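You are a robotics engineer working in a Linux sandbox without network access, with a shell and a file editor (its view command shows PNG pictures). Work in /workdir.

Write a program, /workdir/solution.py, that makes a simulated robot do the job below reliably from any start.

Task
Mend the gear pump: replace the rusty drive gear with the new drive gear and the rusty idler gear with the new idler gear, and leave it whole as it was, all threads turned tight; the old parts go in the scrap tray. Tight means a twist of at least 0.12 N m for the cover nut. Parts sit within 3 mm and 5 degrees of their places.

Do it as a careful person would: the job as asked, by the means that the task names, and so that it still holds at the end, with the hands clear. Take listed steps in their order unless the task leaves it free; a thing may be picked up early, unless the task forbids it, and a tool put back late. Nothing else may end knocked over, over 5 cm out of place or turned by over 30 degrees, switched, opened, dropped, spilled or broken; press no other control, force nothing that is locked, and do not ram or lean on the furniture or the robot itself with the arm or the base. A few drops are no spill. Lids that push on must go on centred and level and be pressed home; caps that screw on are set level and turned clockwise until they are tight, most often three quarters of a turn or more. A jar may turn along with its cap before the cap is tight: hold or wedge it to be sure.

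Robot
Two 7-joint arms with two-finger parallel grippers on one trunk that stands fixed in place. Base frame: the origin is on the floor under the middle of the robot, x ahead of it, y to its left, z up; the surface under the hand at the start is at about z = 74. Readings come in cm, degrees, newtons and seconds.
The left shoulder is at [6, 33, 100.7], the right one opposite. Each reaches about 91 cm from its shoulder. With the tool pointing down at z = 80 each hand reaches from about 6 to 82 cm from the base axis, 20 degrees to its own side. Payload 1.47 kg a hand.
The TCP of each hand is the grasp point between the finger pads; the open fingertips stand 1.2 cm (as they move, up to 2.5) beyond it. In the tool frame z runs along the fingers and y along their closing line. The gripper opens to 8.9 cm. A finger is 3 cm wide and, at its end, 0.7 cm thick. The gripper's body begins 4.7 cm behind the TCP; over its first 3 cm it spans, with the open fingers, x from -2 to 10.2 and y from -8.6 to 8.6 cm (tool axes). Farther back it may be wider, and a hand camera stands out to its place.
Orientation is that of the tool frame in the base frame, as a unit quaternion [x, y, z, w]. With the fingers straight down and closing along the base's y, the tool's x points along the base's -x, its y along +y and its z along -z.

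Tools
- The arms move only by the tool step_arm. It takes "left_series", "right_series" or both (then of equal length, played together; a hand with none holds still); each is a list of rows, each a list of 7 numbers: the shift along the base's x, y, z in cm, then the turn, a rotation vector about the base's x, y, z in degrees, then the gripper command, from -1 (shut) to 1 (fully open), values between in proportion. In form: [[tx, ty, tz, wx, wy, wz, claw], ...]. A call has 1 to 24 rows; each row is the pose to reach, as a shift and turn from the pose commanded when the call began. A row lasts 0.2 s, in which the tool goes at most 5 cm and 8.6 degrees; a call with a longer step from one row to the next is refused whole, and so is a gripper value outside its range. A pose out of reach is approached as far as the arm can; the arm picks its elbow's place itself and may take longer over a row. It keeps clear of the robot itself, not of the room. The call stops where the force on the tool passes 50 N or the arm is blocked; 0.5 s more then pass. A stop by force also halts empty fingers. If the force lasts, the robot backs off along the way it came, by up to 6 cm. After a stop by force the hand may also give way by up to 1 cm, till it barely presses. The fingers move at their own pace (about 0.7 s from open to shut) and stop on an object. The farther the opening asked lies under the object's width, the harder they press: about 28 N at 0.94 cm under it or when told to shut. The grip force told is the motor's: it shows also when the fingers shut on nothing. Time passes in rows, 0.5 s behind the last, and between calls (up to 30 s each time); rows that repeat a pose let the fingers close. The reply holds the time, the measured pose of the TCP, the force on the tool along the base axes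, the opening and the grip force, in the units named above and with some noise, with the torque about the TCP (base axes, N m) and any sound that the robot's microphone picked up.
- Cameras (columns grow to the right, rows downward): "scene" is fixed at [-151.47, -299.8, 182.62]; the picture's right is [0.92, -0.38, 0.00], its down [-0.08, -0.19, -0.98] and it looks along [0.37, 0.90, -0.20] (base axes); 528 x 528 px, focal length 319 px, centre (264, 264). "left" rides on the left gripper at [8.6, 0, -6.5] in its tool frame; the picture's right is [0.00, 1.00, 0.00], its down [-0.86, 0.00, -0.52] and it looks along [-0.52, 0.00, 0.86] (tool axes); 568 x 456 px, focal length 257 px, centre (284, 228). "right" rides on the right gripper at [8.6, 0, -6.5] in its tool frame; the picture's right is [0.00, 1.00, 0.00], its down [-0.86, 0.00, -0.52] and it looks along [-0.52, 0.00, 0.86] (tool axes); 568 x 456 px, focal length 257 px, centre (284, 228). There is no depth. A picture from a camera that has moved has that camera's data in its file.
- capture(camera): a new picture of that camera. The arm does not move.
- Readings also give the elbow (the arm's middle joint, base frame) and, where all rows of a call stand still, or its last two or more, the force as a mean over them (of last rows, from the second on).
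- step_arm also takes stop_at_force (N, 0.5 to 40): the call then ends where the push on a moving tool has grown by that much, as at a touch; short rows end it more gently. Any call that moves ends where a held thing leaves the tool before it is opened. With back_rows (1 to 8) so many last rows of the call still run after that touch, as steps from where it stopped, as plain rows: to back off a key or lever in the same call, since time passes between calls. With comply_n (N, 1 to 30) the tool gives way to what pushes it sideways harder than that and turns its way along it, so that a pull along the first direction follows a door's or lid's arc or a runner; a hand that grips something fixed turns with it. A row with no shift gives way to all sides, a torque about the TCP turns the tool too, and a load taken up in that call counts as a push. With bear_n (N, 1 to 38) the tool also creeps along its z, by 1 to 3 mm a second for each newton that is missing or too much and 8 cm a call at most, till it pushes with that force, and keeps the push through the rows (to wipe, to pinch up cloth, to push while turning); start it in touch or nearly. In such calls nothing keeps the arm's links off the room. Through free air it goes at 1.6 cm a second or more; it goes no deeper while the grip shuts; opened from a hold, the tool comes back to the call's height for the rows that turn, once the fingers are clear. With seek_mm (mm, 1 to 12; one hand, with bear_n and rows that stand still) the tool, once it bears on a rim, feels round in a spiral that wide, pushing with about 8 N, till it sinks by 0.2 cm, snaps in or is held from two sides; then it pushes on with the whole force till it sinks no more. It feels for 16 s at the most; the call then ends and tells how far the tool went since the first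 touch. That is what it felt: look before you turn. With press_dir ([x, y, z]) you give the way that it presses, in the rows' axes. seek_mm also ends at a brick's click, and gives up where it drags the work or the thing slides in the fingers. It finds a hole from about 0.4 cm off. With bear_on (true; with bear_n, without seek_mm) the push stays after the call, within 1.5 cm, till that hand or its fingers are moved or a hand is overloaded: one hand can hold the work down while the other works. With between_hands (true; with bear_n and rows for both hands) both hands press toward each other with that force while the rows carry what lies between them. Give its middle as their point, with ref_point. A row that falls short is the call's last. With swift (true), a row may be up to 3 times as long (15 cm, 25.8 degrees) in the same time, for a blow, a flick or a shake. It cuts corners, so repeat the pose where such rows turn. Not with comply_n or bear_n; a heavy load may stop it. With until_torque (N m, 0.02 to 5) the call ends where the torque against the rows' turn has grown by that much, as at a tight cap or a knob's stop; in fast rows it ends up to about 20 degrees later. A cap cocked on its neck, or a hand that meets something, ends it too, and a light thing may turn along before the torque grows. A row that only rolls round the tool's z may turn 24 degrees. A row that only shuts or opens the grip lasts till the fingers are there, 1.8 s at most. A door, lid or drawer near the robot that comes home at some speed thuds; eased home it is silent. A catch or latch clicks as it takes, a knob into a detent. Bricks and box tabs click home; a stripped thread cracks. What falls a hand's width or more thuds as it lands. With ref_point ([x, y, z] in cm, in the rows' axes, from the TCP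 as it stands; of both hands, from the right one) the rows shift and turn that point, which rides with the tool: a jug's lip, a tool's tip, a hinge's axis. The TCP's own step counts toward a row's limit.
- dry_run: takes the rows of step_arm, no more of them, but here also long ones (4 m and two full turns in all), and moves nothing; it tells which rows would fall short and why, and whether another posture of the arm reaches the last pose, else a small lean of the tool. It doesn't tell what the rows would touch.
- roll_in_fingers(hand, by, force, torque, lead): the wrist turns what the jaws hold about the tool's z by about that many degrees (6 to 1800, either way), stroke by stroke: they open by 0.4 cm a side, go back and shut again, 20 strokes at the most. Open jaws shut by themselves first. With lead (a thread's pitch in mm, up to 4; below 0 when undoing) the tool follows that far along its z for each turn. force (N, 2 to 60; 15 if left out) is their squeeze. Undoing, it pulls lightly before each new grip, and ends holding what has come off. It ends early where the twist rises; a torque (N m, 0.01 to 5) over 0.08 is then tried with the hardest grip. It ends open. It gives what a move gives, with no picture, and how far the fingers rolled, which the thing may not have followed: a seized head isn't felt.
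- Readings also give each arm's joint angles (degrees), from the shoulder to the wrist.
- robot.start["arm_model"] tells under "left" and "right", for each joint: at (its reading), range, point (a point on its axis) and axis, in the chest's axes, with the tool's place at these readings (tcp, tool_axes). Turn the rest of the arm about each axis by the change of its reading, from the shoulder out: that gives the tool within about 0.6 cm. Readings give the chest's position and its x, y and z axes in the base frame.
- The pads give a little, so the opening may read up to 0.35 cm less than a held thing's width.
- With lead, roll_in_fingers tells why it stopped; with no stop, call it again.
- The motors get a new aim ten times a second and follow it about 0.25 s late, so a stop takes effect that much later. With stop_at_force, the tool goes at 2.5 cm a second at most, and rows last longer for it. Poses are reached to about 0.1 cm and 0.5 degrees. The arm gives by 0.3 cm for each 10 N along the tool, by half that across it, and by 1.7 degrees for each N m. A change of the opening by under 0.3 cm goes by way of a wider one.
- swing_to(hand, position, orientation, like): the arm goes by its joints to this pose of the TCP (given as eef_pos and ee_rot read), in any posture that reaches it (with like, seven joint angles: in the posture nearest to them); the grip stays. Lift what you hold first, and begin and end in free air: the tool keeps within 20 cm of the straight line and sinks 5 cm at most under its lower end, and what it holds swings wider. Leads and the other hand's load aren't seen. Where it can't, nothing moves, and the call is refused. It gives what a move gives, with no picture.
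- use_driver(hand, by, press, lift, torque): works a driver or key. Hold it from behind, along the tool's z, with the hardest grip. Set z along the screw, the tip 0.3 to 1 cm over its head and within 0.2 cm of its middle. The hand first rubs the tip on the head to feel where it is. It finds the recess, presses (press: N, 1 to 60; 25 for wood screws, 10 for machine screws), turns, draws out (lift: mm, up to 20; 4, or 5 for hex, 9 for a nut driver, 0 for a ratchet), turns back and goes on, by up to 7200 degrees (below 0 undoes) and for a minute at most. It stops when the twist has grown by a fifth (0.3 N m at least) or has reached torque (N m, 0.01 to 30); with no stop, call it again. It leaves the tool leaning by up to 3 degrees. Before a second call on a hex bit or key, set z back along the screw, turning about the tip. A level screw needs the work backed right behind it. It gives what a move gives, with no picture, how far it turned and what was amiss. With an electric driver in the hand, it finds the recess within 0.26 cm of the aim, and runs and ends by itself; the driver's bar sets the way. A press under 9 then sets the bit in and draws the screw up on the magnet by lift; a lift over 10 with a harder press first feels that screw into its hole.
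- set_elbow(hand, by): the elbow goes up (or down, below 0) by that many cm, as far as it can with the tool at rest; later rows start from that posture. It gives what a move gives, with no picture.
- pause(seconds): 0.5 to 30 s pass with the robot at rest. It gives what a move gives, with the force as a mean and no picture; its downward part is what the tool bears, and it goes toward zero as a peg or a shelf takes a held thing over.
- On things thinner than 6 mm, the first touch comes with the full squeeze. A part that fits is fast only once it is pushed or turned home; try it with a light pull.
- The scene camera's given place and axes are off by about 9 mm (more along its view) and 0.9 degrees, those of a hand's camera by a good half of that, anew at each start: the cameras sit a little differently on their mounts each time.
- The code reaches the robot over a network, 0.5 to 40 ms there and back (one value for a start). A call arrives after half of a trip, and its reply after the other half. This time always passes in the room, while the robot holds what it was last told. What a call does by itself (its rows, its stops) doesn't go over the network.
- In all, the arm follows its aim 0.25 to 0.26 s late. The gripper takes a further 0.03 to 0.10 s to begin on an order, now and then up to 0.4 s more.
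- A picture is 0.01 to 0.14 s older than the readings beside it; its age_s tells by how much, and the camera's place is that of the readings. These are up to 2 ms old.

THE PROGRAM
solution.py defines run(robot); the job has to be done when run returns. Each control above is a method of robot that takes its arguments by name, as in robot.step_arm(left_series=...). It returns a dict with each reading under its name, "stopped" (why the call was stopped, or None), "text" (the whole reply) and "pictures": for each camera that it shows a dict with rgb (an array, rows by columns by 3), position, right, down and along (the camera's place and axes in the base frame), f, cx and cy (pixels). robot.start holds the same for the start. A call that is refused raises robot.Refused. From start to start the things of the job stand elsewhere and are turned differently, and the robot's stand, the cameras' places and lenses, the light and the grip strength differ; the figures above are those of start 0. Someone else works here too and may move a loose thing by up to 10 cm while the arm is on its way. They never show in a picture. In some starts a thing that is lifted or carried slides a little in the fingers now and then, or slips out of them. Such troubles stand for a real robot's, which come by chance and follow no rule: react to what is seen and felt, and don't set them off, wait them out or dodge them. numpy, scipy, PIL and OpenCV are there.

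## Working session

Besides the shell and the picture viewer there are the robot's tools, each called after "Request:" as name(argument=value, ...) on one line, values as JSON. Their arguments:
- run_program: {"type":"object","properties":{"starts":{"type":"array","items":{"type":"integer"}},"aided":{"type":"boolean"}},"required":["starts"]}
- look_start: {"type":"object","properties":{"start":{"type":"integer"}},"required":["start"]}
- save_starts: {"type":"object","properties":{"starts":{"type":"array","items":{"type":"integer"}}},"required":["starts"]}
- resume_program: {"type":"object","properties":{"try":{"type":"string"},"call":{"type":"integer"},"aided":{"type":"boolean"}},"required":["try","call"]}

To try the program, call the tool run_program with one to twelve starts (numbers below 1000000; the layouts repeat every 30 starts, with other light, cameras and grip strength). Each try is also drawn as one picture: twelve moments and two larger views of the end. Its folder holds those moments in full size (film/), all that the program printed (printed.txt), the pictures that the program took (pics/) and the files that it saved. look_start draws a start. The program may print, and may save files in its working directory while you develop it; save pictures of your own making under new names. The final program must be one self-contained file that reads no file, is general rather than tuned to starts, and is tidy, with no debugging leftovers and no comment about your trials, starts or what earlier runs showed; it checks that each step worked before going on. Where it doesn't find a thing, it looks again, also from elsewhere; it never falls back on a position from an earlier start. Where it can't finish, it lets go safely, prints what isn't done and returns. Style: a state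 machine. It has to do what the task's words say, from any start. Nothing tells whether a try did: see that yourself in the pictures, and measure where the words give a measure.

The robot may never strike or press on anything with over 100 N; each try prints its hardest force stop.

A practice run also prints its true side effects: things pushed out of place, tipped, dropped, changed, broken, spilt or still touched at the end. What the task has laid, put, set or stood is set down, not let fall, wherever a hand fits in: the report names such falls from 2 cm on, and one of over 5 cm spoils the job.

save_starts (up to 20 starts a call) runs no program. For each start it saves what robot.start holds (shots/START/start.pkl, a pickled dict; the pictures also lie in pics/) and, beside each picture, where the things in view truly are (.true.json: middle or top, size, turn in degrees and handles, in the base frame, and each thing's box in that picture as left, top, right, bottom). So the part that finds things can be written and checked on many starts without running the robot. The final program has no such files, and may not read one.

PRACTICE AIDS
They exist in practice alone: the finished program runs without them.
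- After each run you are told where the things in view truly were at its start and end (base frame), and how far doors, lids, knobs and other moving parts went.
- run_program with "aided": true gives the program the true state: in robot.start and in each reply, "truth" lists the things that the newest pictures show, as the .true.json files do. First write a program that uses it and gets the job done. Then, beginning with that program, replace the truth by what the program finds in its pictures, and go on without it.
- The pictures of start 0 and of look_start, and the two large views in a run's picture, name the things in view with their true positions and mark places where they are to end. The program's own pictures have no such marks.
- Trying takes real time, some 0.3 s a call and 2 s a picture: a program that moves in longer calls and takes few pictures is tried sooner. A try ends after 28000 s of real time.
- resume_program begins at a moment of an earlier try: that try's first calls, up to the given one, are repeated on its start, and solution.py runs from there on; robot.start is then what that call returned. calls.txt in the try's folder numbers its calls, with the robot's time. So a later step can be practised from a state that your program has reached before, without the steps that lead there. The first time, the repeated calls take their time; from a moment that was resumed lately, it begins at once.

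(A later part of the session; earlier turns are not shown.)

```bash
cd /workdir; grep -h '!!' runs/008*/log.txt; for s in 1 28 27; do cut -c1-420 runs/008_start$s/log.txt | sed 's/ F \[.*\] op.* j / j /'; done
```

```text
!! R1 Trouble('the right hand fell 2.9 cm and 0 degrees short (None)')
!! R2 Trouble('the right hand fell 2.9 cm and 71 degrees short (None)')
!! R3 Trouble('the right hand fell 2.8 cm and 137 degrees short (None)')
!! L4 Trouble('the left hand fell 0.5 cm and 7 degrees short (None)')
!! L4 Trouble('the left hand fell 3.1 cm and 39 degrees short (None)')
 t2.6 rt2 r [ 42.03 -48.16 105.15] yaw -39.8 lean [ 0.1 -0.1] j [ -14  -17   -8  121   -2   77 -161] 
L0 t5.2 rt3 l [60.75 18.5  93.03] yaw 10.0 lean [ 0.  -0.1] j [  36   22  -25   97   10   63 -162] 
L1 t8.8 rt6 l [61.25 18.41 92.95] yaw 95.1 lean [-0.2  0.1] j [ 47  26 -39  95  18  65 -82] 
L2 t11.6 rt9 l [61.02 18.53 93.05] yaw 180.0 lean [ 0.1 -0.1] j [ 57  30 -52  95  26  67  -2] 
L3 t12.9 rt11 l [60.93 18.54 93.01] yaw 255.2 lean [-0.2 -0.3] j [ 66  39 -67  95  37  72  66] 
L4 t16.3 rt14 l [61.06 10.47 91.02] yaw 149.5 lean [20.2 -0. ] j [ 60  44 -47  78  12  77 -13] 
L5 t20.1 rt17 l [51.94 18.5  90.91] yaw 30.1 lean [ -0.3 -25.2] j [  61   -7  -43  142  -32   22 -105] 
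drive0 t21.9 rt19 l [73.58 26.99 88.92] yaw 20.0 lean [-0.8 -8.1] j [  27   44  -32   76   25   60 -168] 
drive1 t24.6 rt22 l [73.47 26.74 88.92] yaw 100.3 lean [-0.5 -8.4] j [ 35  48 -46  75  37  63 -93] 
 t27.9 rt24 l [ 41.97  47.73 105.01] yaw 39.9 lean [ 0.3 -0.1] j [  44  -33  -51  120  -25   82 -139] 
R0 t30.7 rt26 r [54.61 -2.31 95.55] yaw -15.6 lean [-0.2  0.1] j [  14   22   22   91   -9   68 -126] 
R1 t32.8 rt29 r [54.76 11.43 93.45] yaw -14.5 lean [ 0.1 -0.4] j [  29   43   22   64  -16   76 -116] 
R2 t36.4 rt31 r [54.44 11.83 92.7 ] yaw -95.2 lean [0.2 0.1] j [ 37  42   9  64  -6  74 -39] 
R3 t38.9 rt34 r [54.63 11.79 93.16] yaw -170.0 lean [ 0.1 -0.1] j [44 42 -3 63  2 75 32] 
R4 t43.3 rt37 r [53.05  8.47 90.91] yaw -29.8 lean [ 17.8 -17.8] j [  18   21   24  112  -14   25 -100] 
idler0 t44.7 rt39 r [59.04  0.97 89.13] yaw -19.9 lean [ 0.1 -0.1] j [  18   37   21   80  -14   65 -120] 
idler1 t47.5 rt41 r [59.38  1.01 88.89] yaw -100.1 lean [0.1 0.1] j [ 27  36   7  80  -4  65 -45] 
idler2 t50.2 rt43 r [59.18  0.95 89.11] yaw -180.2 lean [-0.1  0.1] j [37 36 -6 80  4 65 30] 
 t1.8 rt1 r [ 41.96 -48.01 105.  ] yaw -40.2 lean [0.1 0.2] j [  58  -44  -57  118  -36   90 -130] 
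L0 t3.3 rt2 l [45.97 -1.51 93.02] yaw 10.1 lean [ 0.  -0.1] j [  36   13    5  107   -1   60 -128] 
L1 t4.7 rt4 l [46.02 -1.51 92.97] yaw 95.0 lean [0.1 0.1] j [ 42  13  -2 107   0  60 -44] 
L2 t6.0 rt6 l [46.02 -1.52 92.99] yaw 180.0 lean [ 0.1 -0.1] j [ 52  13 -12 107   3  60  39] 
L3 t7.3 rt8 l [46.   -1.46 93.  ] yaw 254.9 lean [ 0.1 -0.1] j [ 57  14 -18 107   5  60 112] 
L4 t10.7 rt11 l [46.   -9.52 91.03] yaw 149.8 lean [19.9 -0.1] j [ 54  39  -3  70 -10  87  23] 
L5 t14.4 rt14 l [36.96 -1.45 90.97] yaw 30.3 lean [ -0.  -25.1] j [ 46  -5   8 138 -34  37 -70] 
idler0 t15.8 rt17 l [31.2  -5.89 88.99] yaw 19.8 lean [-0.1 -0.1] j [  48    4    9  125   -1   50 -102] 
idler1 t17.1 rt19 l [31.21 -5.89 89.01] yaw 100.4 lean [0.2 0. ] j [ 50   4   8 125  -1  50 -22] 
idler2 t18.5 rt21 l [31.2  -5.97 88.98] yaw 179.8 lean [-0.3 -0.1] j [ 51   4   6 126   0  50  57] 
 t22.7 rt24 l [ 41.92  48.24 105.07] yaw 39.9 lean [-0.2 -0.2] j [  56  -43  -57  118  -34   88 -132] 
R0 t24.9 rt26 r [ 46.02 -16.55  96.04] yaw -15.1 lean [0.  0.2] j [  96  -19  -68  124  -19   64 -127] 
R1 t27.0 rt28 r [46.19 -2.56 92.96] yaw -14.9 lean [ 0.2 -0.4] j [  98   19  -67  113   20   61 -142] 
R2 t30.5 rt31 r [45.86 -2.34 93.03] yaw -94.8 lean [-0.1 -0.1] j [107  33 -82 111  36  68 -73] 
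R3 t33.0 rt34 r [45.94 -2.51 92.97] yaw -170.4 lean [ 0.1 -0.2] j [108  48 -90 110  50  77  -7] 
R4 t37.4 rt37 r [ 37.98 -11.49  91.  ] yaw -29.8 lean [ 17.7 -17.9] j [ 166   37 -131  157   60   37 -161] 
drive0 t39.7 rt40 r [ 45.27 -30.53  89.08] yaw -20.0 lean [-0.3  0.2] j [ 132   13 -130  139   13   50 -166] 
drive1 t43.2 rt43 r [ 44.98 -30.93  88.95] yaw -100.1 lean [-0.1 -0.1] j [ 121   18 -119  140   21   51  -93] 
drive2 t46.0 rt45 r [ 45.05 -30.74  88.99] yaw -179.8 lean [-0.1  0.2] j [ 106   31 -107  138   36   58  -25] 
 t1.9 rt1 r [ 42.09 -47.48 105.19] yaw -40.2 lean [ 0.4 -0. ] j [  56  -42  -56  118  -33   88 -131] 
L0 t4.6 rt3 l [61.34  8.65 93.18] yaw 10.1 lean [ 0.1 -0.2] j [  48   31  -31   85   16   68 -156] 
L1 t8.1 rt5 l [60.7   8.25 92.82] yaw 94.8 lean [-0.3 -0.3] j [ 58  34 -45  87  26  69 -76] 
L2 t10.8 rt8 l [60.95  8.68 93.05] yaw 180.2 lean [-0.2  0.1] j [ 66  42 -60  85  37  75   3] 
L3 t13.4 rt11 l [61.    8.43 92.84] yaw 254.8 lean [-0.2 -0.3] j [ 71  50 -71  84  47  80  73] 
L4 t16.7 rt13 l [61.08  0.44 91.01] yaw 150.2 lean [20.2 -0.4] j [ 58  60 -51  50  24  92  -8] 
L5 t20.4 rt17 l [51.95  8.47 91.19] yaw 29.7 lean [ -0.2 -25.3] j [  85    3  -55  132  -23   25 -100] 
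idler0 t22.7 rt20 l [71.92 17.18 88.9 ] yaw 20.3 lean [-1.8 -8.7] j [  35   43  -31   77   24   58 -159] 
idler1 t26.2 rt22 l [72.23 17.44 88.73] yaw 99.9 lean [-1.9 -9.2] j [ 43  48 -45  76  37  61 -86] 
 t29.7 rt25 l [ 42.2   48.05 105.03] yaw 40.0 lean [-0.1 -0. ] j [  46  -33  -53  119  -26   83 -139] 
R0 t32.2 rt26 r [59.07 -8.53 95.84] yaw -15.5 lean [-0.1  0. ] j [ 160  -37 -118   87  -33   76 -120] 
!! R1 Trouble('the right hand fell 2.9 cm and 0 degrees short (None)')
R1 t33.6 rt29 r [59.17  3.26 93.38] yaw -14.6 lean [ 0.2 -0. ] j [ 176  -65  -98   67  -64   93 -104] 
!! R2 Trouble('the right hand fell 2.9 cm and 71 degrees short (None)')
R2 t34.5 rt30 r [59.34  3.31 93.46] yaw -23.5 lean [ 0.2 -0. ] j [176 -71 -89  66 -73  99 -94] 
!! R3 Trouble('the right hand fell 2.8 cm and 137 degrees short (None)')
R3 t35.5 rt32 r [59.45  3.35 93.49] yaw -33.2 lean [ 0.4 -0.1] j [175 -68 -93  66 -68  96 -85] 
R4 t36.9 rt33 r [52.87 -1.41 90.91] yaw -30.2 lean [ 17.9 -17.8] j [138 -71 -84 119 -85  64 -69] 
drive0 t38.5 rt35 r [70.8  -2.85 87.92] yaw -19.9 lean [ 10.3 -22.1] j [158 -74 -96  82 -88  66 -98] 
drive1 t41.2 rt38 r [70.46 -3.32 88.2 ] yaw -100.3 lean [ 10.2 -22.5] j [156 -74 -95  84 -89  66 -17] 
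```

```bash
cd /workdir/dev; wc -l *.py; cat p0_head.py p1_models.py
```

```text
   42 ba.py
   16 dbg.py
   12 e1.py
   20 e2.py
   46 e3.py
   39 e4.py
   54 geo.py
   53 lib0.py
   14 mont.py
   22 ortho.py
   74 p0_head.py
  160 p1_models.py
  188 p2_vision.py
  117 p4_hand.py
   17 t1.py
   31 tv.py
  905 total
"""Mend the gear pump: swap both rusty gears for the new ones and close it up again.

Lengths are in cm, angles in degrees, forces in newtons. A pose is a 4 x 4 matrix.
"""
import cv2
import numpy as np
from scipy import ndimage
from scipy.spatial.transform import Rotation

# ------------------------------------------------------------------ geometry

X, Y, Z = np.eye(3)


def unit(v):
    v = np.asarray(v, float)
    return v / np.maximum(np.linalg.norm(v, axis=-1, keepdims=True), 1e-9)


def rot(vector):
    return Rotation.from_rotvec(vector, degrees=True).as_matrix()


def rotvec(matrix):
    return Rotation.from_matrix(matrix[:3, :3]).as_rotvec(degrees=True)


def pose(place=(0, 0, 0), turn=np.eye(3)):
    out = np.eye(4)
    out[:3, :3], out[:3, 3] = turn, place
    return out


def inv(p):
    return pose(-p[:3, :3].T @ p[:3, 3], p[:3, :3].T)


def apply(p, points):
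    return np.asarray(points, float) @ p[:3, :3].T + p[:3, 3]


def shifted(p, by):
    return pose(p[:3, 3] + by, p[:3, :3])


def nudged(p, step):
    """Shift and turn a pose about its own origin, along the axes of its parent frame."""
    return pose(p[:3, 3] + step[:3], rot(step[3:6]) @ p[:3, :3])


def heading(v):
    return float(np.degrees(np.arctan2(v[1], v[0])))


def compass(angle):
    return np.array([np.cos(np.radians(angle)), np.sin(np.radians(angle)), 0.0])


def angle_between(a, b):
    return float(np.degrees(np.arccos(np.clip(unit(a) @ unit(b), -1, 1))))


def wrap(angle, period=360.0):
    return (angle + period / 2) % period - period / 2


def flat_distance(a, b):
    return float(np.hypot(a[0] - b[0], a[1] - b[1]))


def swing(a, b):
    """The smallest rotation that takes direction a to direction b."""
    return rot(unit(np.cross(a, b)) * angle_between(a, b))


# -------------------------------------------------------------- part models

def circle(radius, x=0.0, y=0.0, corners=36):
    a = np.linspace(0, 2 * np.pi, corners, endpoint=False)
    return np.c_[x + radius * np.cos(a), y + radius * np.sin(a)]


def rectangle(x0, x1, y0, y1):
    return np.array([[x0, y0], [x1, y0], [x1, y1], [x0, y1]], float)


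def hull(*outlines):
    return cv2.convexHull(np.vstack(outlines).astype(np.float32))[:, 0].astype(float)


def resample(outline, spacing):
    """Evenly spaced points along a closed outline, with its direction at each."""
    loop = np.vstack([outline, outline[:1]])
    run = np.r_[0, np.cumsum(np.linalg.norm(np.diff(loop, axis=0), axis=1))]
    count = max(8, round(run[-1] / spacing))
    at = (np.arange(count) + 0.5) * run[-1] / count

    def along(s):
        return np.c_[np.interp(s % run[-1], run, loop[:, 0]), np.interp(s % run[-1], run, loop[:, 1])]

    chord = along(at + 0.07) - along(at - 0.07)
    straight = np.linalg.norm(chord, axis=1) > 0.125
    return along(at)[straight], unit(chord)[straight]


class Prism:
    """An outline with holes, drawn out along z. Height zero makes it a painted mark."""
    CELL = 0.02

    def __init__(self, outline, z0, z1, holes=(), spacing=0.25, creased=False):
        self.outline, self.z0, self.z1, self.creased, self.spacing = outline, z0, z1, creased, spacing
        side = np.roll(outline, -1, 0) - outline
        self.normals = np.c_[side[:, 1], -side[:, 0]]
        rims = [(resample(o, spacing), z) for o in (outline, *holes) for z in {z0, z1}]
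        self.points = np.vstack([np.c_[p, np.full(len(p), z)] for (p, _), z in rims])
        self.tangents = np.vstack([np.c_[t, np.zeros(len(t))] for (_, t), _ in rims])
        self.corner = outline.min(0) - 0.1
        size = np.ceil((outline.max(0) + 0.1 - self.corner) / self.CELL).astype(int)
        filled = np.zeros(size[::-1], np.uint8)
        for shape, value in [(outline, 1)] + [(h, 0) for h in holes]:
            cv2.fillPoly(filled, [np.round((shape - self.corner) / self.CELL).astype(np.int32)], value)
        self.solid = cv2.erode(filled, np.ones((5, 5), np.uint8)) > 0

    def edges(self, eye):
        facing = np.einsum("ij,ij->i", self.normals, eye[:2] - self.outline) > 0
        upright = self.outline if self.creased else self.outline[facing != np.roll(facing, 1)]
        levels = np.arange(self.z0 + 0.15, self.z1 - 0.1, max(self.spacing, 0.25))
        sides = np.c_[np.repeat(upright, len(levels), 0), np.tile(levels, len(upright))]
        return np.vstack([self.points, sides]), np.vstack([self.tangents, np.tile(Z, (len(sides), 1))])

    def hides(self, points, eye):
        hidden = np.zeros(len(points), bool)
        if self.z1 - self.z0 < 0.08:
            return hidden
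        ray = eye - points
        ray[np.abs(ray) < 1e-6] = 1e-6
        low = np.r_[self.corner, self.z0 + 0.03]
        high = np.r_[self.outline.max(0), self.z1 - 0.03]
        a, b = (low - points) / ray, (high - points) / ray
        enter = np.minimum(a, b).max(1).clip(0, None)
        leave = np.maximum(a, b).min(1).clip(None, 1)
        k = np.flatnonzero(enter < leave)
        steps = enter[k, None] + (leave - enter)[k, None] * np.linspace(0.0, 1.0, 24)
        cells = ((points[k, None, :2] + steps[..., None] * ray[k, None, :2] - self.corner) / self.CELL + 0.5)
        cells = cells.astype(int).clip(0, np.array(self.solid.shape[::-1]) - 1)
        hidden[k] = self.solid[cells[..., 1], cells[..., 0]].any(1)
        return hidden


class Model:
    """A rigid part made of prisms. Screens hide edges but show none of their own.

    With elbow_room, edges of different prisms that look closer than so many pixels are left out.
    """

    def __init__(self, prisms, screens=(), elbow_room=0.0):
        self.prisms, self.screens, self.elbow_room = list(prisms), list(screens), elbow_room

    def hides(self, points, eye):
        return np.any([p.hides(points, eye) for p in self.prisms + self.screens], axis=0)

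    def edges(self, eye, focal):
        parts = [p.edges(eye) for p in self.prisms]
        points, tangents = map(np.vstack, zip(*parts))
        seen = ~self.hides(points, eye)
        if self.elbow_room:
            owner = np.concatenate([np.full(len(p), k) for k, (p, _) in enumerate(parts)])[seen]
            rays, runs = unit(points[seen] - eye), tangents[seen]
            gaps = focal * (rays[:, None] - rays[None])
            aside = np.abs(np.einsum("ijk,ik->ij", gaps, unit(np.cross(rays, runs))))
            near = (aside < self.elbow_room) & (np.linalg.norm(gaps, axis=2) < 2 * self.elbow_room)
            seen[seen] = ~(near & (owner[:, None] != owner[None])).any(1)
        return points[seen], tangents[seen]


STUD_Y, BORE_Y = 5.8, 1.8
DECK_Z, STUD_Z = 6.5, 10.3
PLATE_H, COVER_H, NUT_H = 0.8, 1.6, 1.5
NUT_FLATS, PITCH = 1.7, 0.15
SHAFT_R, TEETH_R, TEETH_H, JOURNAL = 0.7, 2.05, 2.0, 2.9
FLANGE_W = 5.6


def flange(grown=0.0):
    """The outline that the pump's body, wear plate and cover share."""
    return hull(*(circle(r + grown, 0, s * y, 72)
                  for r, y in ((FLANGE_W / 2, BORE_Y), (1.3, STUD_Y)) for s in (1, -1)))


FLANGE = flange()
HEXAGON = circle(NUT_FLATS / np.sqrt(3), corners=6)
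STUD_HOLES = [circle(0.63, 0, s * STUD_Y) for s in (1, -1)]
TOOTH = [(1.42, 0.19), (1.62, 0.21), (1.80, 0.19), (1.94, 0.14), (TEETH_R, 0.08)]
TEETH = np.array([(rot(Z * 30 * k) @ [np.sqrt(r * r - w * w), w, 0])[:2] for k in range(12)
                  for r, w in [(r, -w) for r, w in TOOTH] + TOOTH[::-1]])


def gear_model(top):
    """The origin is the middle of the teeth; z runs to the end that is up in the pump."""
    return Model([Prism(TEETH, -TEETH_H / 2, TEETH_H / 2, spacing=0.2),
                  Prism(circle(SHAFT_R), -TEETH_H / 2 - JOURNAL, -TEETH_H / 2, spacing=0.2),
                  Prism(circle(SHAFT_R), TEETH_H / 2, top, spacing=0.2)])


def pump_model():
    """The closed pump. The origin is on the bench, and y runs from the idler to the drive gear."""
    lid = DECK_Z + PLATE_H + COVER_H
    marks = [circle(0.48, x, y) for x in (-4.1, 4.1) for y in (-7.59, 7.59)]
    marks += [circle(0.76, -4.01, 2.07), rectangle(-4.73, -3.48, 3.13, 6.6)]
    return Model([Prism(rectangle(-4.92, 4.92, -8.46, 8.46), 0, 0, spacing=0.5),
                  Prism(rectangle(-5, 5, -8.49, 8.49), 0.92, 0.92, spacing=0.7),
                  *(Prism(m, 1.02, 1.02, spacing=0.3) for m in marks),
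                  Prism(FLANGE, 1.0, 1.0, spacing=0.5),
                  Prism(flange(-0.04), lid - 0.09, lid - 0.09, spacing=0.4),
                  Prism(circle(1.02, 0, BORE_Y), lid + 0.5, lid + 0.5)],
                 [Prism(rectangle(-4.92, 4.92, -8.46, 8.46), 0, 0.92), Prism(flange(-0.03), 1.0, lid - 0.1),
                  Prism(rectangle(-4.2, 4.2, -1.1, 1.1), 4.3, 6.45),
                  Prism(circle(0.8, 0, BORE_Y), lid, lid + 2.3),
                  *(Prism(circle(1.1, 0, s * STUD_Y), lid, lid + NUT_H) for s in (1, -1))], elbow_room=3.0)


GEAR_TOP = {"drive": 5.6, "idler": 2.9}
GEAR_FOOT = TEETH_H / 2 + JOURNAL
MODELS = {
    "pump": pump_model(),
    "drive": gear_model(GEAR_TOP["drive"]),
    "idler": gear_model(GEAR_TOP["idler"]),
    "nut": Model([Prism(HEXAGON, 0, NUT_H, [circle(0.54)], spacing=0.15, creased=True)]),
    "plate": Model([Prism(FLANGE, 0, PLATE_H, STUD_HOLES + [circle(0.83, 0, s * BORE_Y) for s in (1, -1)])]),
    "cover": Model([Prism(FLANGE, 0, COVER_H, STUD_HOLES),
                    Prism(circle(1.05, 0, BORE_Y), COVER_H + 0.5, COVER_H + 0.5, spacing=0.15),
                    Prism(circle(1.03, 0, -BORE_Y), COVER_H + 0.1, COVER_H + 0.1)]),
}
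```

```bash
cd /workdir/dev; cat p2_vision.py p4_hand.py
```

```text
# ------------------------------------------------------------------- vision

CAMERA = pose((8.64, -0.03, -6.52), np.array([[0, 1, 0], [-0.856, 0, -0.517], [-0.517, 0, 0.856]]).T)
CAMERA[:3, :3] = rot(rotvec(CAMERA))


def fingertip(opening):
    """How far the fingertips stand beyond the tool's grasp point."""
    return float(np.interp(opening, [0, 2, 4, 5, 6, 7, 8, 8.9], [2.47, 2.5, 2.41, 2.29, 2.11, 1.88, 1.58, 1.24]))


def sample(image, uv):
    uv = np.asarray(uv, np.float32)
    flat = uv.reshape(-1, 2)
    padded = np.zeros((-(-max(len(flat), 1) // 256) * 256, 2), np.float32)
    padded[:len(flat)] = flat
    out = cv2.remap(image, padded.reshape(-1, 256, 2), None, cv2.INTER_LINEAR, borderMode=cv2.BORDER_REPLICATE)
    return out.reshape(-1, *image.shape[2:])[:len(flat)].reshape(*uv.shape[:-1], *image.shape[2:])


class Mount:
    """How a hand camera truly sits, relative to the place that the robot reports for it."""

    def __init__(self):
        self.error = np.eye(4)
        self.known = False


class View:
    """One picture of a hand camera."""
    BINS = 8

    def __init__(self, picture, mount, opening):
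        self.rgb = np.ascontiguousarray(picture["rgb"])
        self.smooth = cv2.GaussianBlur(self.rgb.astype(np.float32), (0, 0), 0.7)
        self.focal = picture["f"]
        self.centre = np.array([picture["cx"], picture["cy"]]) - 0.5
        axes = np.array([picture["right"], picture["down"], picture["along"]]).T
        self.reported = pose(picture["position"], rot(rotvec(axes)))
        self.tool = self.reported @ inv(CAMERA)
        self.mount, self.opening = mount, opening
        self.open_sky = self._beside_fingers()
        self._responses = {}

    @property
    def camera(self):
        return self.reported @ self.mount.error

    def pixels(self, points):
        """Where points given in the camera's frame lie in the picture."""
        return self.focal * points[..., :2] / np.maximum(points[..., 2:], 0.5) + self.centre

    def project(self, points):
        return self.pixels(apply(inv(self.camera), points))

    def cast(self, uv, level):
        """Where the rays through pixels meet a level plane."""
        uv = np.asarray(uv, float)
        rays = np.concatenate([(uv - self.centre) / self.focal, np.ones((*uv.shape[:-1], 1))], -1)
        rays = rays @ self.camera[:3, :3].T
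        eye = self.camera[:3, 3]
        return eye + rays * (level - eye[2]) / np.minimum(rays[..., 2:], -0.05)

    def usable(self, uv):
        return sample(self.open_sky, uv) > 0

    def _beside_fingers(self):
        mask = np.full(self.rgb.shape[:2], 255, np.uint8)
        to_camera = inv(CAMERA @ self.mount.error)
        for block in finger_blocks(self.opening):
            corners = self.pixels(apply(to_camera, block))
            cv2.fillConvexPoly(mask, np.round(hull(corners)).astype(np.int32), 0)
        mask[[0, -1]], mask[:, [0, -1]], mask[-14:] = 0, 0, 0
        margin = 7 if self.mount.known else 21
        return (cv2.erode(mask, np.ones((margin, margin), np.uint8)) > 0).astype(np.uint8)

    def responses(self, blur):
        """For each edge direction, how much a pixel looks like it lies on such an edge (0 on average)."""
        if blur not in self._responses:
            gx, gy = (cv2.Sobel(self.smooth, cv2.CV_32F, *d, scale=0.125) for d in ((1, 0), (0, 1)))
            xx, yy, xy = (gx * gx).sum(2), (gy * gy).sum(2), (gx * gy).sum(2)
            twice = np.arctan2(2 * xy, xx - yy)
            strength = np.sqrt(xx + yy)
            strength = strength ** 2 / (strength ** 2 + 7.0 ** 2) * self.open_sky
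            maps = []
            for k in range(self.BINS):
                agree = np.cos(twice - 2 * np.pi * k / self.BINS)
                maps.append(cv2.GaussianBlur((strength * agree).astype(np.float32), (0, 0), blur))
            self._responses[blur] = np.stack(maps)
        return self._responses[blur]

    def outline(self, model, placed, others=()):
        """The model's visible edge points, with their pixels and the edge's normal there."""
        to_camera = inv(self.camera) @ placed
        points, tangents = model.edges(inv(to_camera)[:3, 3], self.focal)
        seen = apply(to_camera, points)[:, 2] > 2
        for other, where in others:
            local = inv(where) @ placed
            seen &= ~other.hides(apply(local, points), apply(inv(where), self.camera[:3, 3]))
        uv = self.pixels(apply(to_camera, points))
        run = unit(self.pixels(apply(to_camera, points + 0.01 * tangents)) - uv)
        return points[seen], uv[seen], np.c_[-run[seen, 1], run[seen, 0]]

    def nearest_edges(self, uv, normals, reach):
        """Along each normal, the offset of the best edge within reach, and its quality from 0 to 1."""
        s = np.arange(-reach - 1.0, reach + 1.01, 0.5)
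        across = np.c_[-normals[:, 1], normals[:, 0]]
        line = uv[:, None] + s[None, :, None] * normals[:, None]
        left, middle, right = (sample(self.smooth, line + k * across[:, None]) for k in (-1, 0, 1))
        profile = (left + middle + right) / 3
        slope = np.linalg.norm(profile[:, 2:] - profile[:, :-2], axis=2)
        skew = np.linalg.norm(right - left, axis=2)[:, 2:-2] / 2
        before, here, after = slope[:, :-2], slope[:, 1:-1], slope[:, 2:]
        quality = here ** 2 / (here ** 2 + 6.0 ** 2 + 4 * skew ** 2) * ((here >= before) & (here > after))
        worth = quality * here ** 0.25 * np.exp(-0.5 * (s[2:-2] / (0.7 * reach)) ** 2)
        k, best = np.arange(len(uv)), worth.argmax(1)
        bend = np.minimum(before[k, best] - 2 * here[k, best] + after[k, best], -1e-6)
        offset = s[2:-2][best] + (0.25 * (before[k, best] - after[k, best]) / bend).clip(-0.25, 0.25)
        return offset, quality[k, best] * self.usable(uv) * self.usable(uv + offset[:, None] * normals)


def finger_blocks(opening):
    """Convex blocks that enclose each finger and its links, in the tool's frame."""
    gap, tip = opening / 2, fingertip(opening)
    sections = [[(gap, gap + 0.6, 1.1, tip), (gap, gap + 0.65, 1.5, tip - 0.7), (gap, gap + 0.7, 1.5, tip - 5.6)],
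                [(gap + 0.5, gap + 1.15, 1.2, tip - 1.7), (gap + 0.5, gap + 1.3, 1.2, tip - 5.6)],
                [(gap + 0.7, gap + 1.8, 1.4, tip - 4.5), (gap + 0.5, gap + 2.2, 1.4, tip - 5.6),
                 (1.2 + 0.33 * gap, 0.45 * gap + 5.6, 1.4, -6.5)]]
    return [np.array([(sx * x, side * y, z) for y0, y1, x, z in section for y in (y0, y1) for sx in (1, -1)])
            for section in sections for side in (1, -1)]


def adjust(model, views, place, slack, reaches, others=()):
    """Find the numbers q for which the model at place(q, view) lies on the pictures' edges.

    slack tells how far each number may be from 0. Returns q and the share of edges that agree.
    """
    slack = np.asarray(slack, float)
    q = np.zeros(len(slack))
    steps = np.diag(np.minimum(slack, 1.0) * 1e-3)
    for reach in reaches:
        matches = []
        for view in views:
            points, uv, normals = view.outline(model, place(q, view), others)
            offset, quality = view.nearest_edges(uv, normals, reach)
            k = quality > 0.15
            matches.append((view, points[k], uv[k] + offset[k, None] * normals[k], normals[k], quality[k]))

        def misses(at):
            return np.concatenate([((v.pixels(apply(inv(v.camera) @ place(at, v), p)) - goal) * n).sum(1)
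                                   for v, p, goal, n, _ in matches])

        quality = np.concatenate([m[4] for m in matches])
        miss = misses(q)
        slopes = np.stack([(misses(q + d) - miss) / d.sum() for d in steps], 1)
        change = np.zeros(len(q))
        for _ in range(4):
            weight = quality / (1 + ((miss + slopes @ change) / (0.3 * reach)) ** 2) ** 2
            normal = slopes.T @ (slopes * weight[:, None]) + np.diag(slack ** -2.0)
            change = -np.linalg.solve(normal, slopes.T @ (weight * miss) + q / slack ** 2)
        q = q + change
    return q, agreement(model, views, lambda view: place(q, view), others)


def agreement(model, views, place, others=()):
    """The share of the model's visible edges that the pictures confirm."""
    good, count = 0.0, 0.0
    for view in views:
        _, uv, normals = view.outline(model, place(view), others)
        offset, quality = view.nearest_edges(uv, normals, 2.0)
        good += (quality * np.exp(-0.5 * (offset / 0.9) ** 2)).sum()
        count += view.usable(uv).sum() + 0.1 * len(uv)
    return good / max(count, 20.0)


FREE = (1.0, 1.0, 1.0, 10.0, 10.0, 10.0)
LEVEL = (1.0, 1.0, 0.02, 0.05, 0.05, 10.0)


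def fit(model, views, start, slack=FREE, reaches=(4, 3, 2, 2, 1.5), others=(), held=False):
    """Refine a part's pose: in the base frame, or in the tool's frame if it is held."""
    def place(q, view):
        return view.tool @ nudged(start, q) if held else nudged(start, q)

    q, score = adjust(model, views, place, slack, reaches, others)
    return nudged(start, q), score


# ------------------------------------------------------------------- motion

DOWN = np.diag([-1.0, 1.0, -1.0])
FULL_OPENING = 8.9
YAW_RANGE = (5.0, 275.0)


class Trouble(Exception):
    """A step did not work out; the state machine looks again and decides what to do."""


def attitude(yaw, lean=(0, 0, 0)):
    """Fingers down, rolled by yaw, then leaning by a level rotation vector."""
    return rot(lean) @ rot(Z * yaw) @ DOWN


def yaw_and_lean(tool, sign):
    """The inverse of attitude, with the yaw in the range of the left (1) or right (-1) wrist."""
    lean = swing(-Z, tool[:3, 2])
    yaw = heading((lean.T @ tool[:3, :3] @ DOWN)[:, 0])
    middle = sign * np.mean(YAW_RANGE)
    return middle + wrap(yaw - middle), rotvec(lean)


def leaning(toward, angle):
    """The rotation vector that points the fingers so many degrees toward a level direction."""
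    return np.cross(unit([toward[0], toward[1], 0.0]), Z) * angle


class Hand:
    """One arm with its gripper and camera."""

    def __init__(self, robot, side, readings):
        self.robot, self.side, self.readings = robot, side, readings
        self.sign = 1 if side == "left" else -1
        self.mount = Mount()
        self.asked = FULL_OPENING

    def read(self, name):
        return np.array(self.readings[f"{self.side}_{name}"], float)

    @property
    def tool(self):
        return pose(self.read("eef_pos"), Rotation.from_quat(self.read("ee_rot")).as_matrix())

    @property
    def place(self):
        return self.read("eef_pos")

    @property
    def opening(self):
        return float(self.read("opening"))

    @property
    def force(self):
        """The force on the tool, as a mean where the last call gave one."""
        return self.read("mean force" if f"{self.side}_mean force" in self.readings else "contact_force")

    def look(self):
        picture = self.robot.capture(camera=self.side)["pictures"][self.side]
        return View(picture, self.mount, self.opening)

    def row(self, shift=(0, 0, 0), turn=(0, 0, 0)):
        claw = np.clip(2 * self.asked / FULL_OPENING - 1, -1, 1)
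        return [float(v) for v in (*shift, *turn, claw)]

    def send(self, rows, **options):
        """Play rows; returns why the call was stopped, or None."""
        reply = self.robot.step_arm(**{f"{self.side}_series": rows}, **options)
        self.readings.update(reply)
        return reply["stopped"]

    def path(self, goal, speed=4.5):
        """Evenly spaced poses from here to the goal, along which the wrist stays within its range."""
        start = self.tool
        (yaw0, lean0), (yaw1, lean1) = yaw_and_lean(start, self.sign), yaw_and_lean(goal, self.sign)
        if np.linalg.norm(rotvec(goal @ inv(start))) < 20:
            yaw1 = yaw0 + wrap(yaw1 - yaw0)
        shift, roll, tilt = goal[:3, 3] - start[:3, 3], yaw1 - yaw0, np.linalg.norm(lean1 - lean0)
        only_rolls = tilt < 0.01 * abs(roll) and np.linalg.norm(shift) < 0.002 * abs(roll)
        turn_rows = abs(roll) / 22 if only_rolls else np.hypot(roll, tilt) / 7.8
        count = int(np.ceil(max(np.linalg.norm(shift) / speed, turn_rows, 1)))
        return [pose(start[:3, 3] + shift * f, attitude(yaw0 + roll * f, lean0 + (lean1 - lean0) * f))
                for f in np.arange(1, count + 1) / count]

    def rows_for(self, poses):
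        start, rows, last = self.tool, [], np.zeros(3)
        for p in poses:
            turn = rotvec(p @ inv(start))
            other_way = turn - 360 * unit(turn)
            last = min(turn, other_way, key=lambda t: np.linalg.norm(t - last))
            rows.append(self.row(p[:3, 3] - start[:3, 3], last))
        return rows

    def miss(self, goal):
        return np.linalg.norm(goal[:3, 3] - self.place), np.linalg.norm(rotvec(goal @ inv(self.tool)))

    def move(self, goal, opening=None, speed=4.5, within=None):
        """Go straight to a pose through free air; with within, correct until it is met that closely."""
        if opening is not None:
            self.asked = opening
        while True:
            poses = self.path(goal, speed)
            stopped = self.send(self.rows_for(poses[:24]))
            off, askew = self.miss(poses[:24][-1])
            if stopped or off > 0.8 or askew > 3:
                raise Trouble(f"the {self.side} hand fell {off:.1f} cm and {askew:.0f} degrees short ({stopped})")
            if len(poses) <= 24:
                break
        for _ in range(3 if within else 0):
            off, askew = self.miss(goal)
            if off < within and askew < 0.5:
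                break
            self.send(self.rows_for([goal]))
```

```bash
cd /workdir/dev; cat tv.py t1.py dbg.py e4.py; ls ../runs ../runs/008_start1; nproc; free -g
```

```text
import pickle,glob,os,json,time,sys
D=os.path.dirname(os.path.abspath(__file__))
for f in ['p0_head.py','p1_models.py','p2_vision.py','p3_find.py']:
    if os.path.exists(D+'/'+f): exec(compile(open(D+'/'+f).read(),f,'exec'))
np.set_printoptions(suppress=True,precision=3,linewidth=160)
def lv(f,mount):
    s=pickle.load(open(f,'rb'))
    v=View(s['pic'],mount,s['opening'] if 'opening' in s else s['last'][s['cam']+'_opening']); v.name=f.split('/')[-1][:-4]; v.truth=s.get('truth'); v.hand=s['cam']
    return v
def draw(v,items=(),sc=2,crop=None,mask=True,text=''):
    im=cv2.resize(v.rgb[:,:,::-1],None,fx=sc,fy=sc,interpolation=cv2.INTER_CUBIC)
    if mask:
        cs,_=cv2.findContours(cv2.resize(v.open_sky,None,fx=sc,fy=sc,interpolation=cv2.INTER_NEAREST),cv2.RETR_LIST,cv2.CHAIN_APPROX_NONE)
        cv2.drawContours(im,cs,-1,(255,0,255),1)
    c=None
    for m,P in items:
        _,uv,n=v.outline(m,P)
        if not len(uv): continue
        off,q=v.nearest_edges(uv,n,2.0)
        c=(uv.min(0)+uv.max(0))/2
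        for p,o,qq in zip(uv,off,q):
            cv2.circle(im,tuple(np.round((p+0.5)*sc-0.5).astype(int).clip(-9999,9999).tolist()),1,(0,255,0) if qq>0.3 and abs(o)<1 else (0,0,255),-1)
    if crop and c is not None: im=cv2.getRectSubPix(im,(int(crop*sc),int(crop*sc)),tuple(map(float,c.clip(0,[567,455])*sc)))
    cv2.putText(im,getattr(v,'name','')+' '+text,(5,18),0,0.6,(0,255,255),2)
    return im
def sheet(ims,cols,out='/workdir/v/a.png'):
    H=max(i.shape[0] for i in ims);W=max(i.shape[1] for i in ims)
    ims=[cv2.copyMakeBorder(i,0,H-i.shape[0],0,W-i.shape[1],0) for i in ims]
    while len(ims)%cols: ims.append(ims[0]*0)
    cv2.imwrite(out,np.vstack([np.hstack(ims[i:i+cols]) for i in range(0,len(ims),cols)]))
def pv(P): return np.r_[P[:3,3],rotvec(P)]
from tv import *
m=Mount()
V=[lv(f'../runs/004_start0/v{i}.pkl',m) for i in (0,1,2,3,4,5,6,7,8,11)]+[lv(f'../runs/005_start0/{n}.pkl',m) for n in ('g0','g1','g2','n0')]
P0=pose((51,3.5,74))
def cal(V,slack):
    m.error=np.eye(4)
    def place(q,v): return v.camera@inv(v.reported@nudged(np.eye(4),q[:6]))@nudged(P0,q[6:])
    t=time.time()
    q,s=adjust(MODELS['pump'],V,place,slack,(8,6,4,3,2,2,1.5))
    print(q,round(s,2),round(time.time()-t,2)); return q
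full=[.5,.5,.5,1,1,1,1,1,1,.01,.01,5]
for idx in [(1,4,6),(1,3,4,8),(0,2,5,7),(3,5,8,9),(1,3,4,5,8),(0,1,2,3,4,5,6,7,8,9)]: cal([V[i] for i in idx],full)
q=cal(V,full)
q=cal(V,full[:6]+[.001]*6)
m.error=nudged(np.eye(4),q[:6]); m.known=True
V=[lv(f'../runs/004_start0/v{i}.pkl',m) for i in (1,3,4,8)]+[lv(f'../runs/005_start0/{n}.pkl',m) for n in ('n0','f1.2')]
sheet([draw(v,[(MODELS['pump'],P0)],1.15) for v in V],3)

import pickle as _pk, time as _tm
_T0=_tm.time()
def _save(hand,name,r):
    d={'pic':r['pictures'][hand.side],'cam':hand.side,'opening':hand.opening,'truth':r.get('truth'),'last':{k:v for k,v in hand.readings.items() if k not in('pictures','text')},'mount':hand.mount.error}
    _pk.dump(d,open(name+'.pkl','wb'))
def shot(hand,name):
    r=hand.robot.capture(camera=hand.side); _save(hand,name,r); return r
def brief(h,tag=''):
    l=h.readings; y,ln=yaw_and_lean(h.tool,h.sign)
    print(f"{tag} t{l['time']} rt{_tm.time()-_T0:.0f} {h.side[0]} {h.place} yaw {y:.1f} lean {ln[:2].round(1)} F {h.force} T {h.read('wrist_torque')} op {h.opening} {h.read('gripper_force')} j {h.read('joint angles').round().astype(int)}", (l['stopped'] or '')[:40])

class _Quiet:
    def __init__(s): s.f=open('log.txt','w')
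    def __call__(s,*a): s.f.write(' '.join(map(str,a))+'\n'); s.f.flush()
print=_Quiet()
def run(robot):
    rd=dict(robot.start); L=Hand(robot,'left',rd); R=Hand(robot,'right',rd)
    T={t['name']:t for t in robot.start['truth']}
    _pk.dump(robot.start,open('start.pkl','wb'))
    P=np.array([*T['pump cover']['centre'][:2],74.0])
    def go(h,p,y,lean=(0,0,0),name=None):
        try: h.move(pose(p,attitude(y*h.sign,lean)))
        except Exception as e: print('!!',name,repr(e)[:300])
        brief(h,name or '')
        if name:
            r=shot(h,name)
            for t in r['truth']: T.setdefault(t['name'],t)
    go(R,[42,-48,105],40)
    go(L,P+[0,0,19],10,name='L0')
    go(L,P+[0,0,19],95,name='L1')
    go(L,P+[0,0,19],180,name='L2')
    go(L,P+[0,0,19],255,name='L3')
    go(L,P+[0,-8,17],150,leaning([0,1,0],20),'L4')
    go(L,P+[-9,0,17],30,leaning([1,0,0],25),'L5')
    def views(h,g,nm):
        c=np.array(g['centre']); sh=np.array([6,33*h.sign,0]); d=flat_distance(c,sh)
        a=np.clip((d-66)*2.5,0,28); ln=leaning(c-sh,a)
        for i,y in enumerate([20,100] if a>0 or c[0]>P[0]+5 else [20,100,180]):
            At=attitude(y*h.sign,ln); go(h,np.r_[c[:2],78]-At[:,2]*11,y,ln,f'{nm}{i}')
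    far=[]
    for nm in ('drive','idler'):
        g=T.get(f'new {nm} gear')
        if g is None: continue
        if g['tilt']>5 or (g['centre'][1]<0 and flat_distance(g['centre'],[6,33])>66): far.append((g,nm))
        else: views(L,g,nm)
    go(L,[42,48,105],40)
    Q=P+[0,-1,0]; sh=np.array([6,-33,0]); d=flat_distance(Q,sh); Q=Q+unit(np.r_[(sh-Q)[:2],0])*max(0,d-66)
    go(R,Q+[0,-14,22],15,name='R0')
    go(R,Q+[0,0,19],15,name='R1')
    go(R,Q+[0,0,19],95,name='R2')
    go(R,Q+[0,0,19],170,name='R3')
    go(R,P+[-8,-10,17],30,leaning([1,1,0],25),'R4')
    for g,nm in far: views(R,g,nm)
    _pk.dump(T,open('truth.pkl','wb'))
../runs:
003_start0
004_start0
005_start0
006_start0
007_start1
007_start10
008_start1
008_start18
008_start23
008_start27
008_start28
008_start37
008_start70
008_start8

../runs/008_start1:
L0.pkl
L1.pkl
L2.pkl
L3.pkl
L4.pkl
L5.pkl
R0.pkl
R1.pkl
R2.pkl
R3.pkl
R4.pkl
calls.txt
drive0.pkl
drive1.pkl
film
film.png
idler0.pkl
idler1.pkl
idler2.pkl
log.txt
pics
printed.txt
solution.py
start.pkl
truth.pkl
2
               total        used        free      shared  buff/cache   available
Mem:               3           0           3           0           0           3
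Swap:              0           0           0
```

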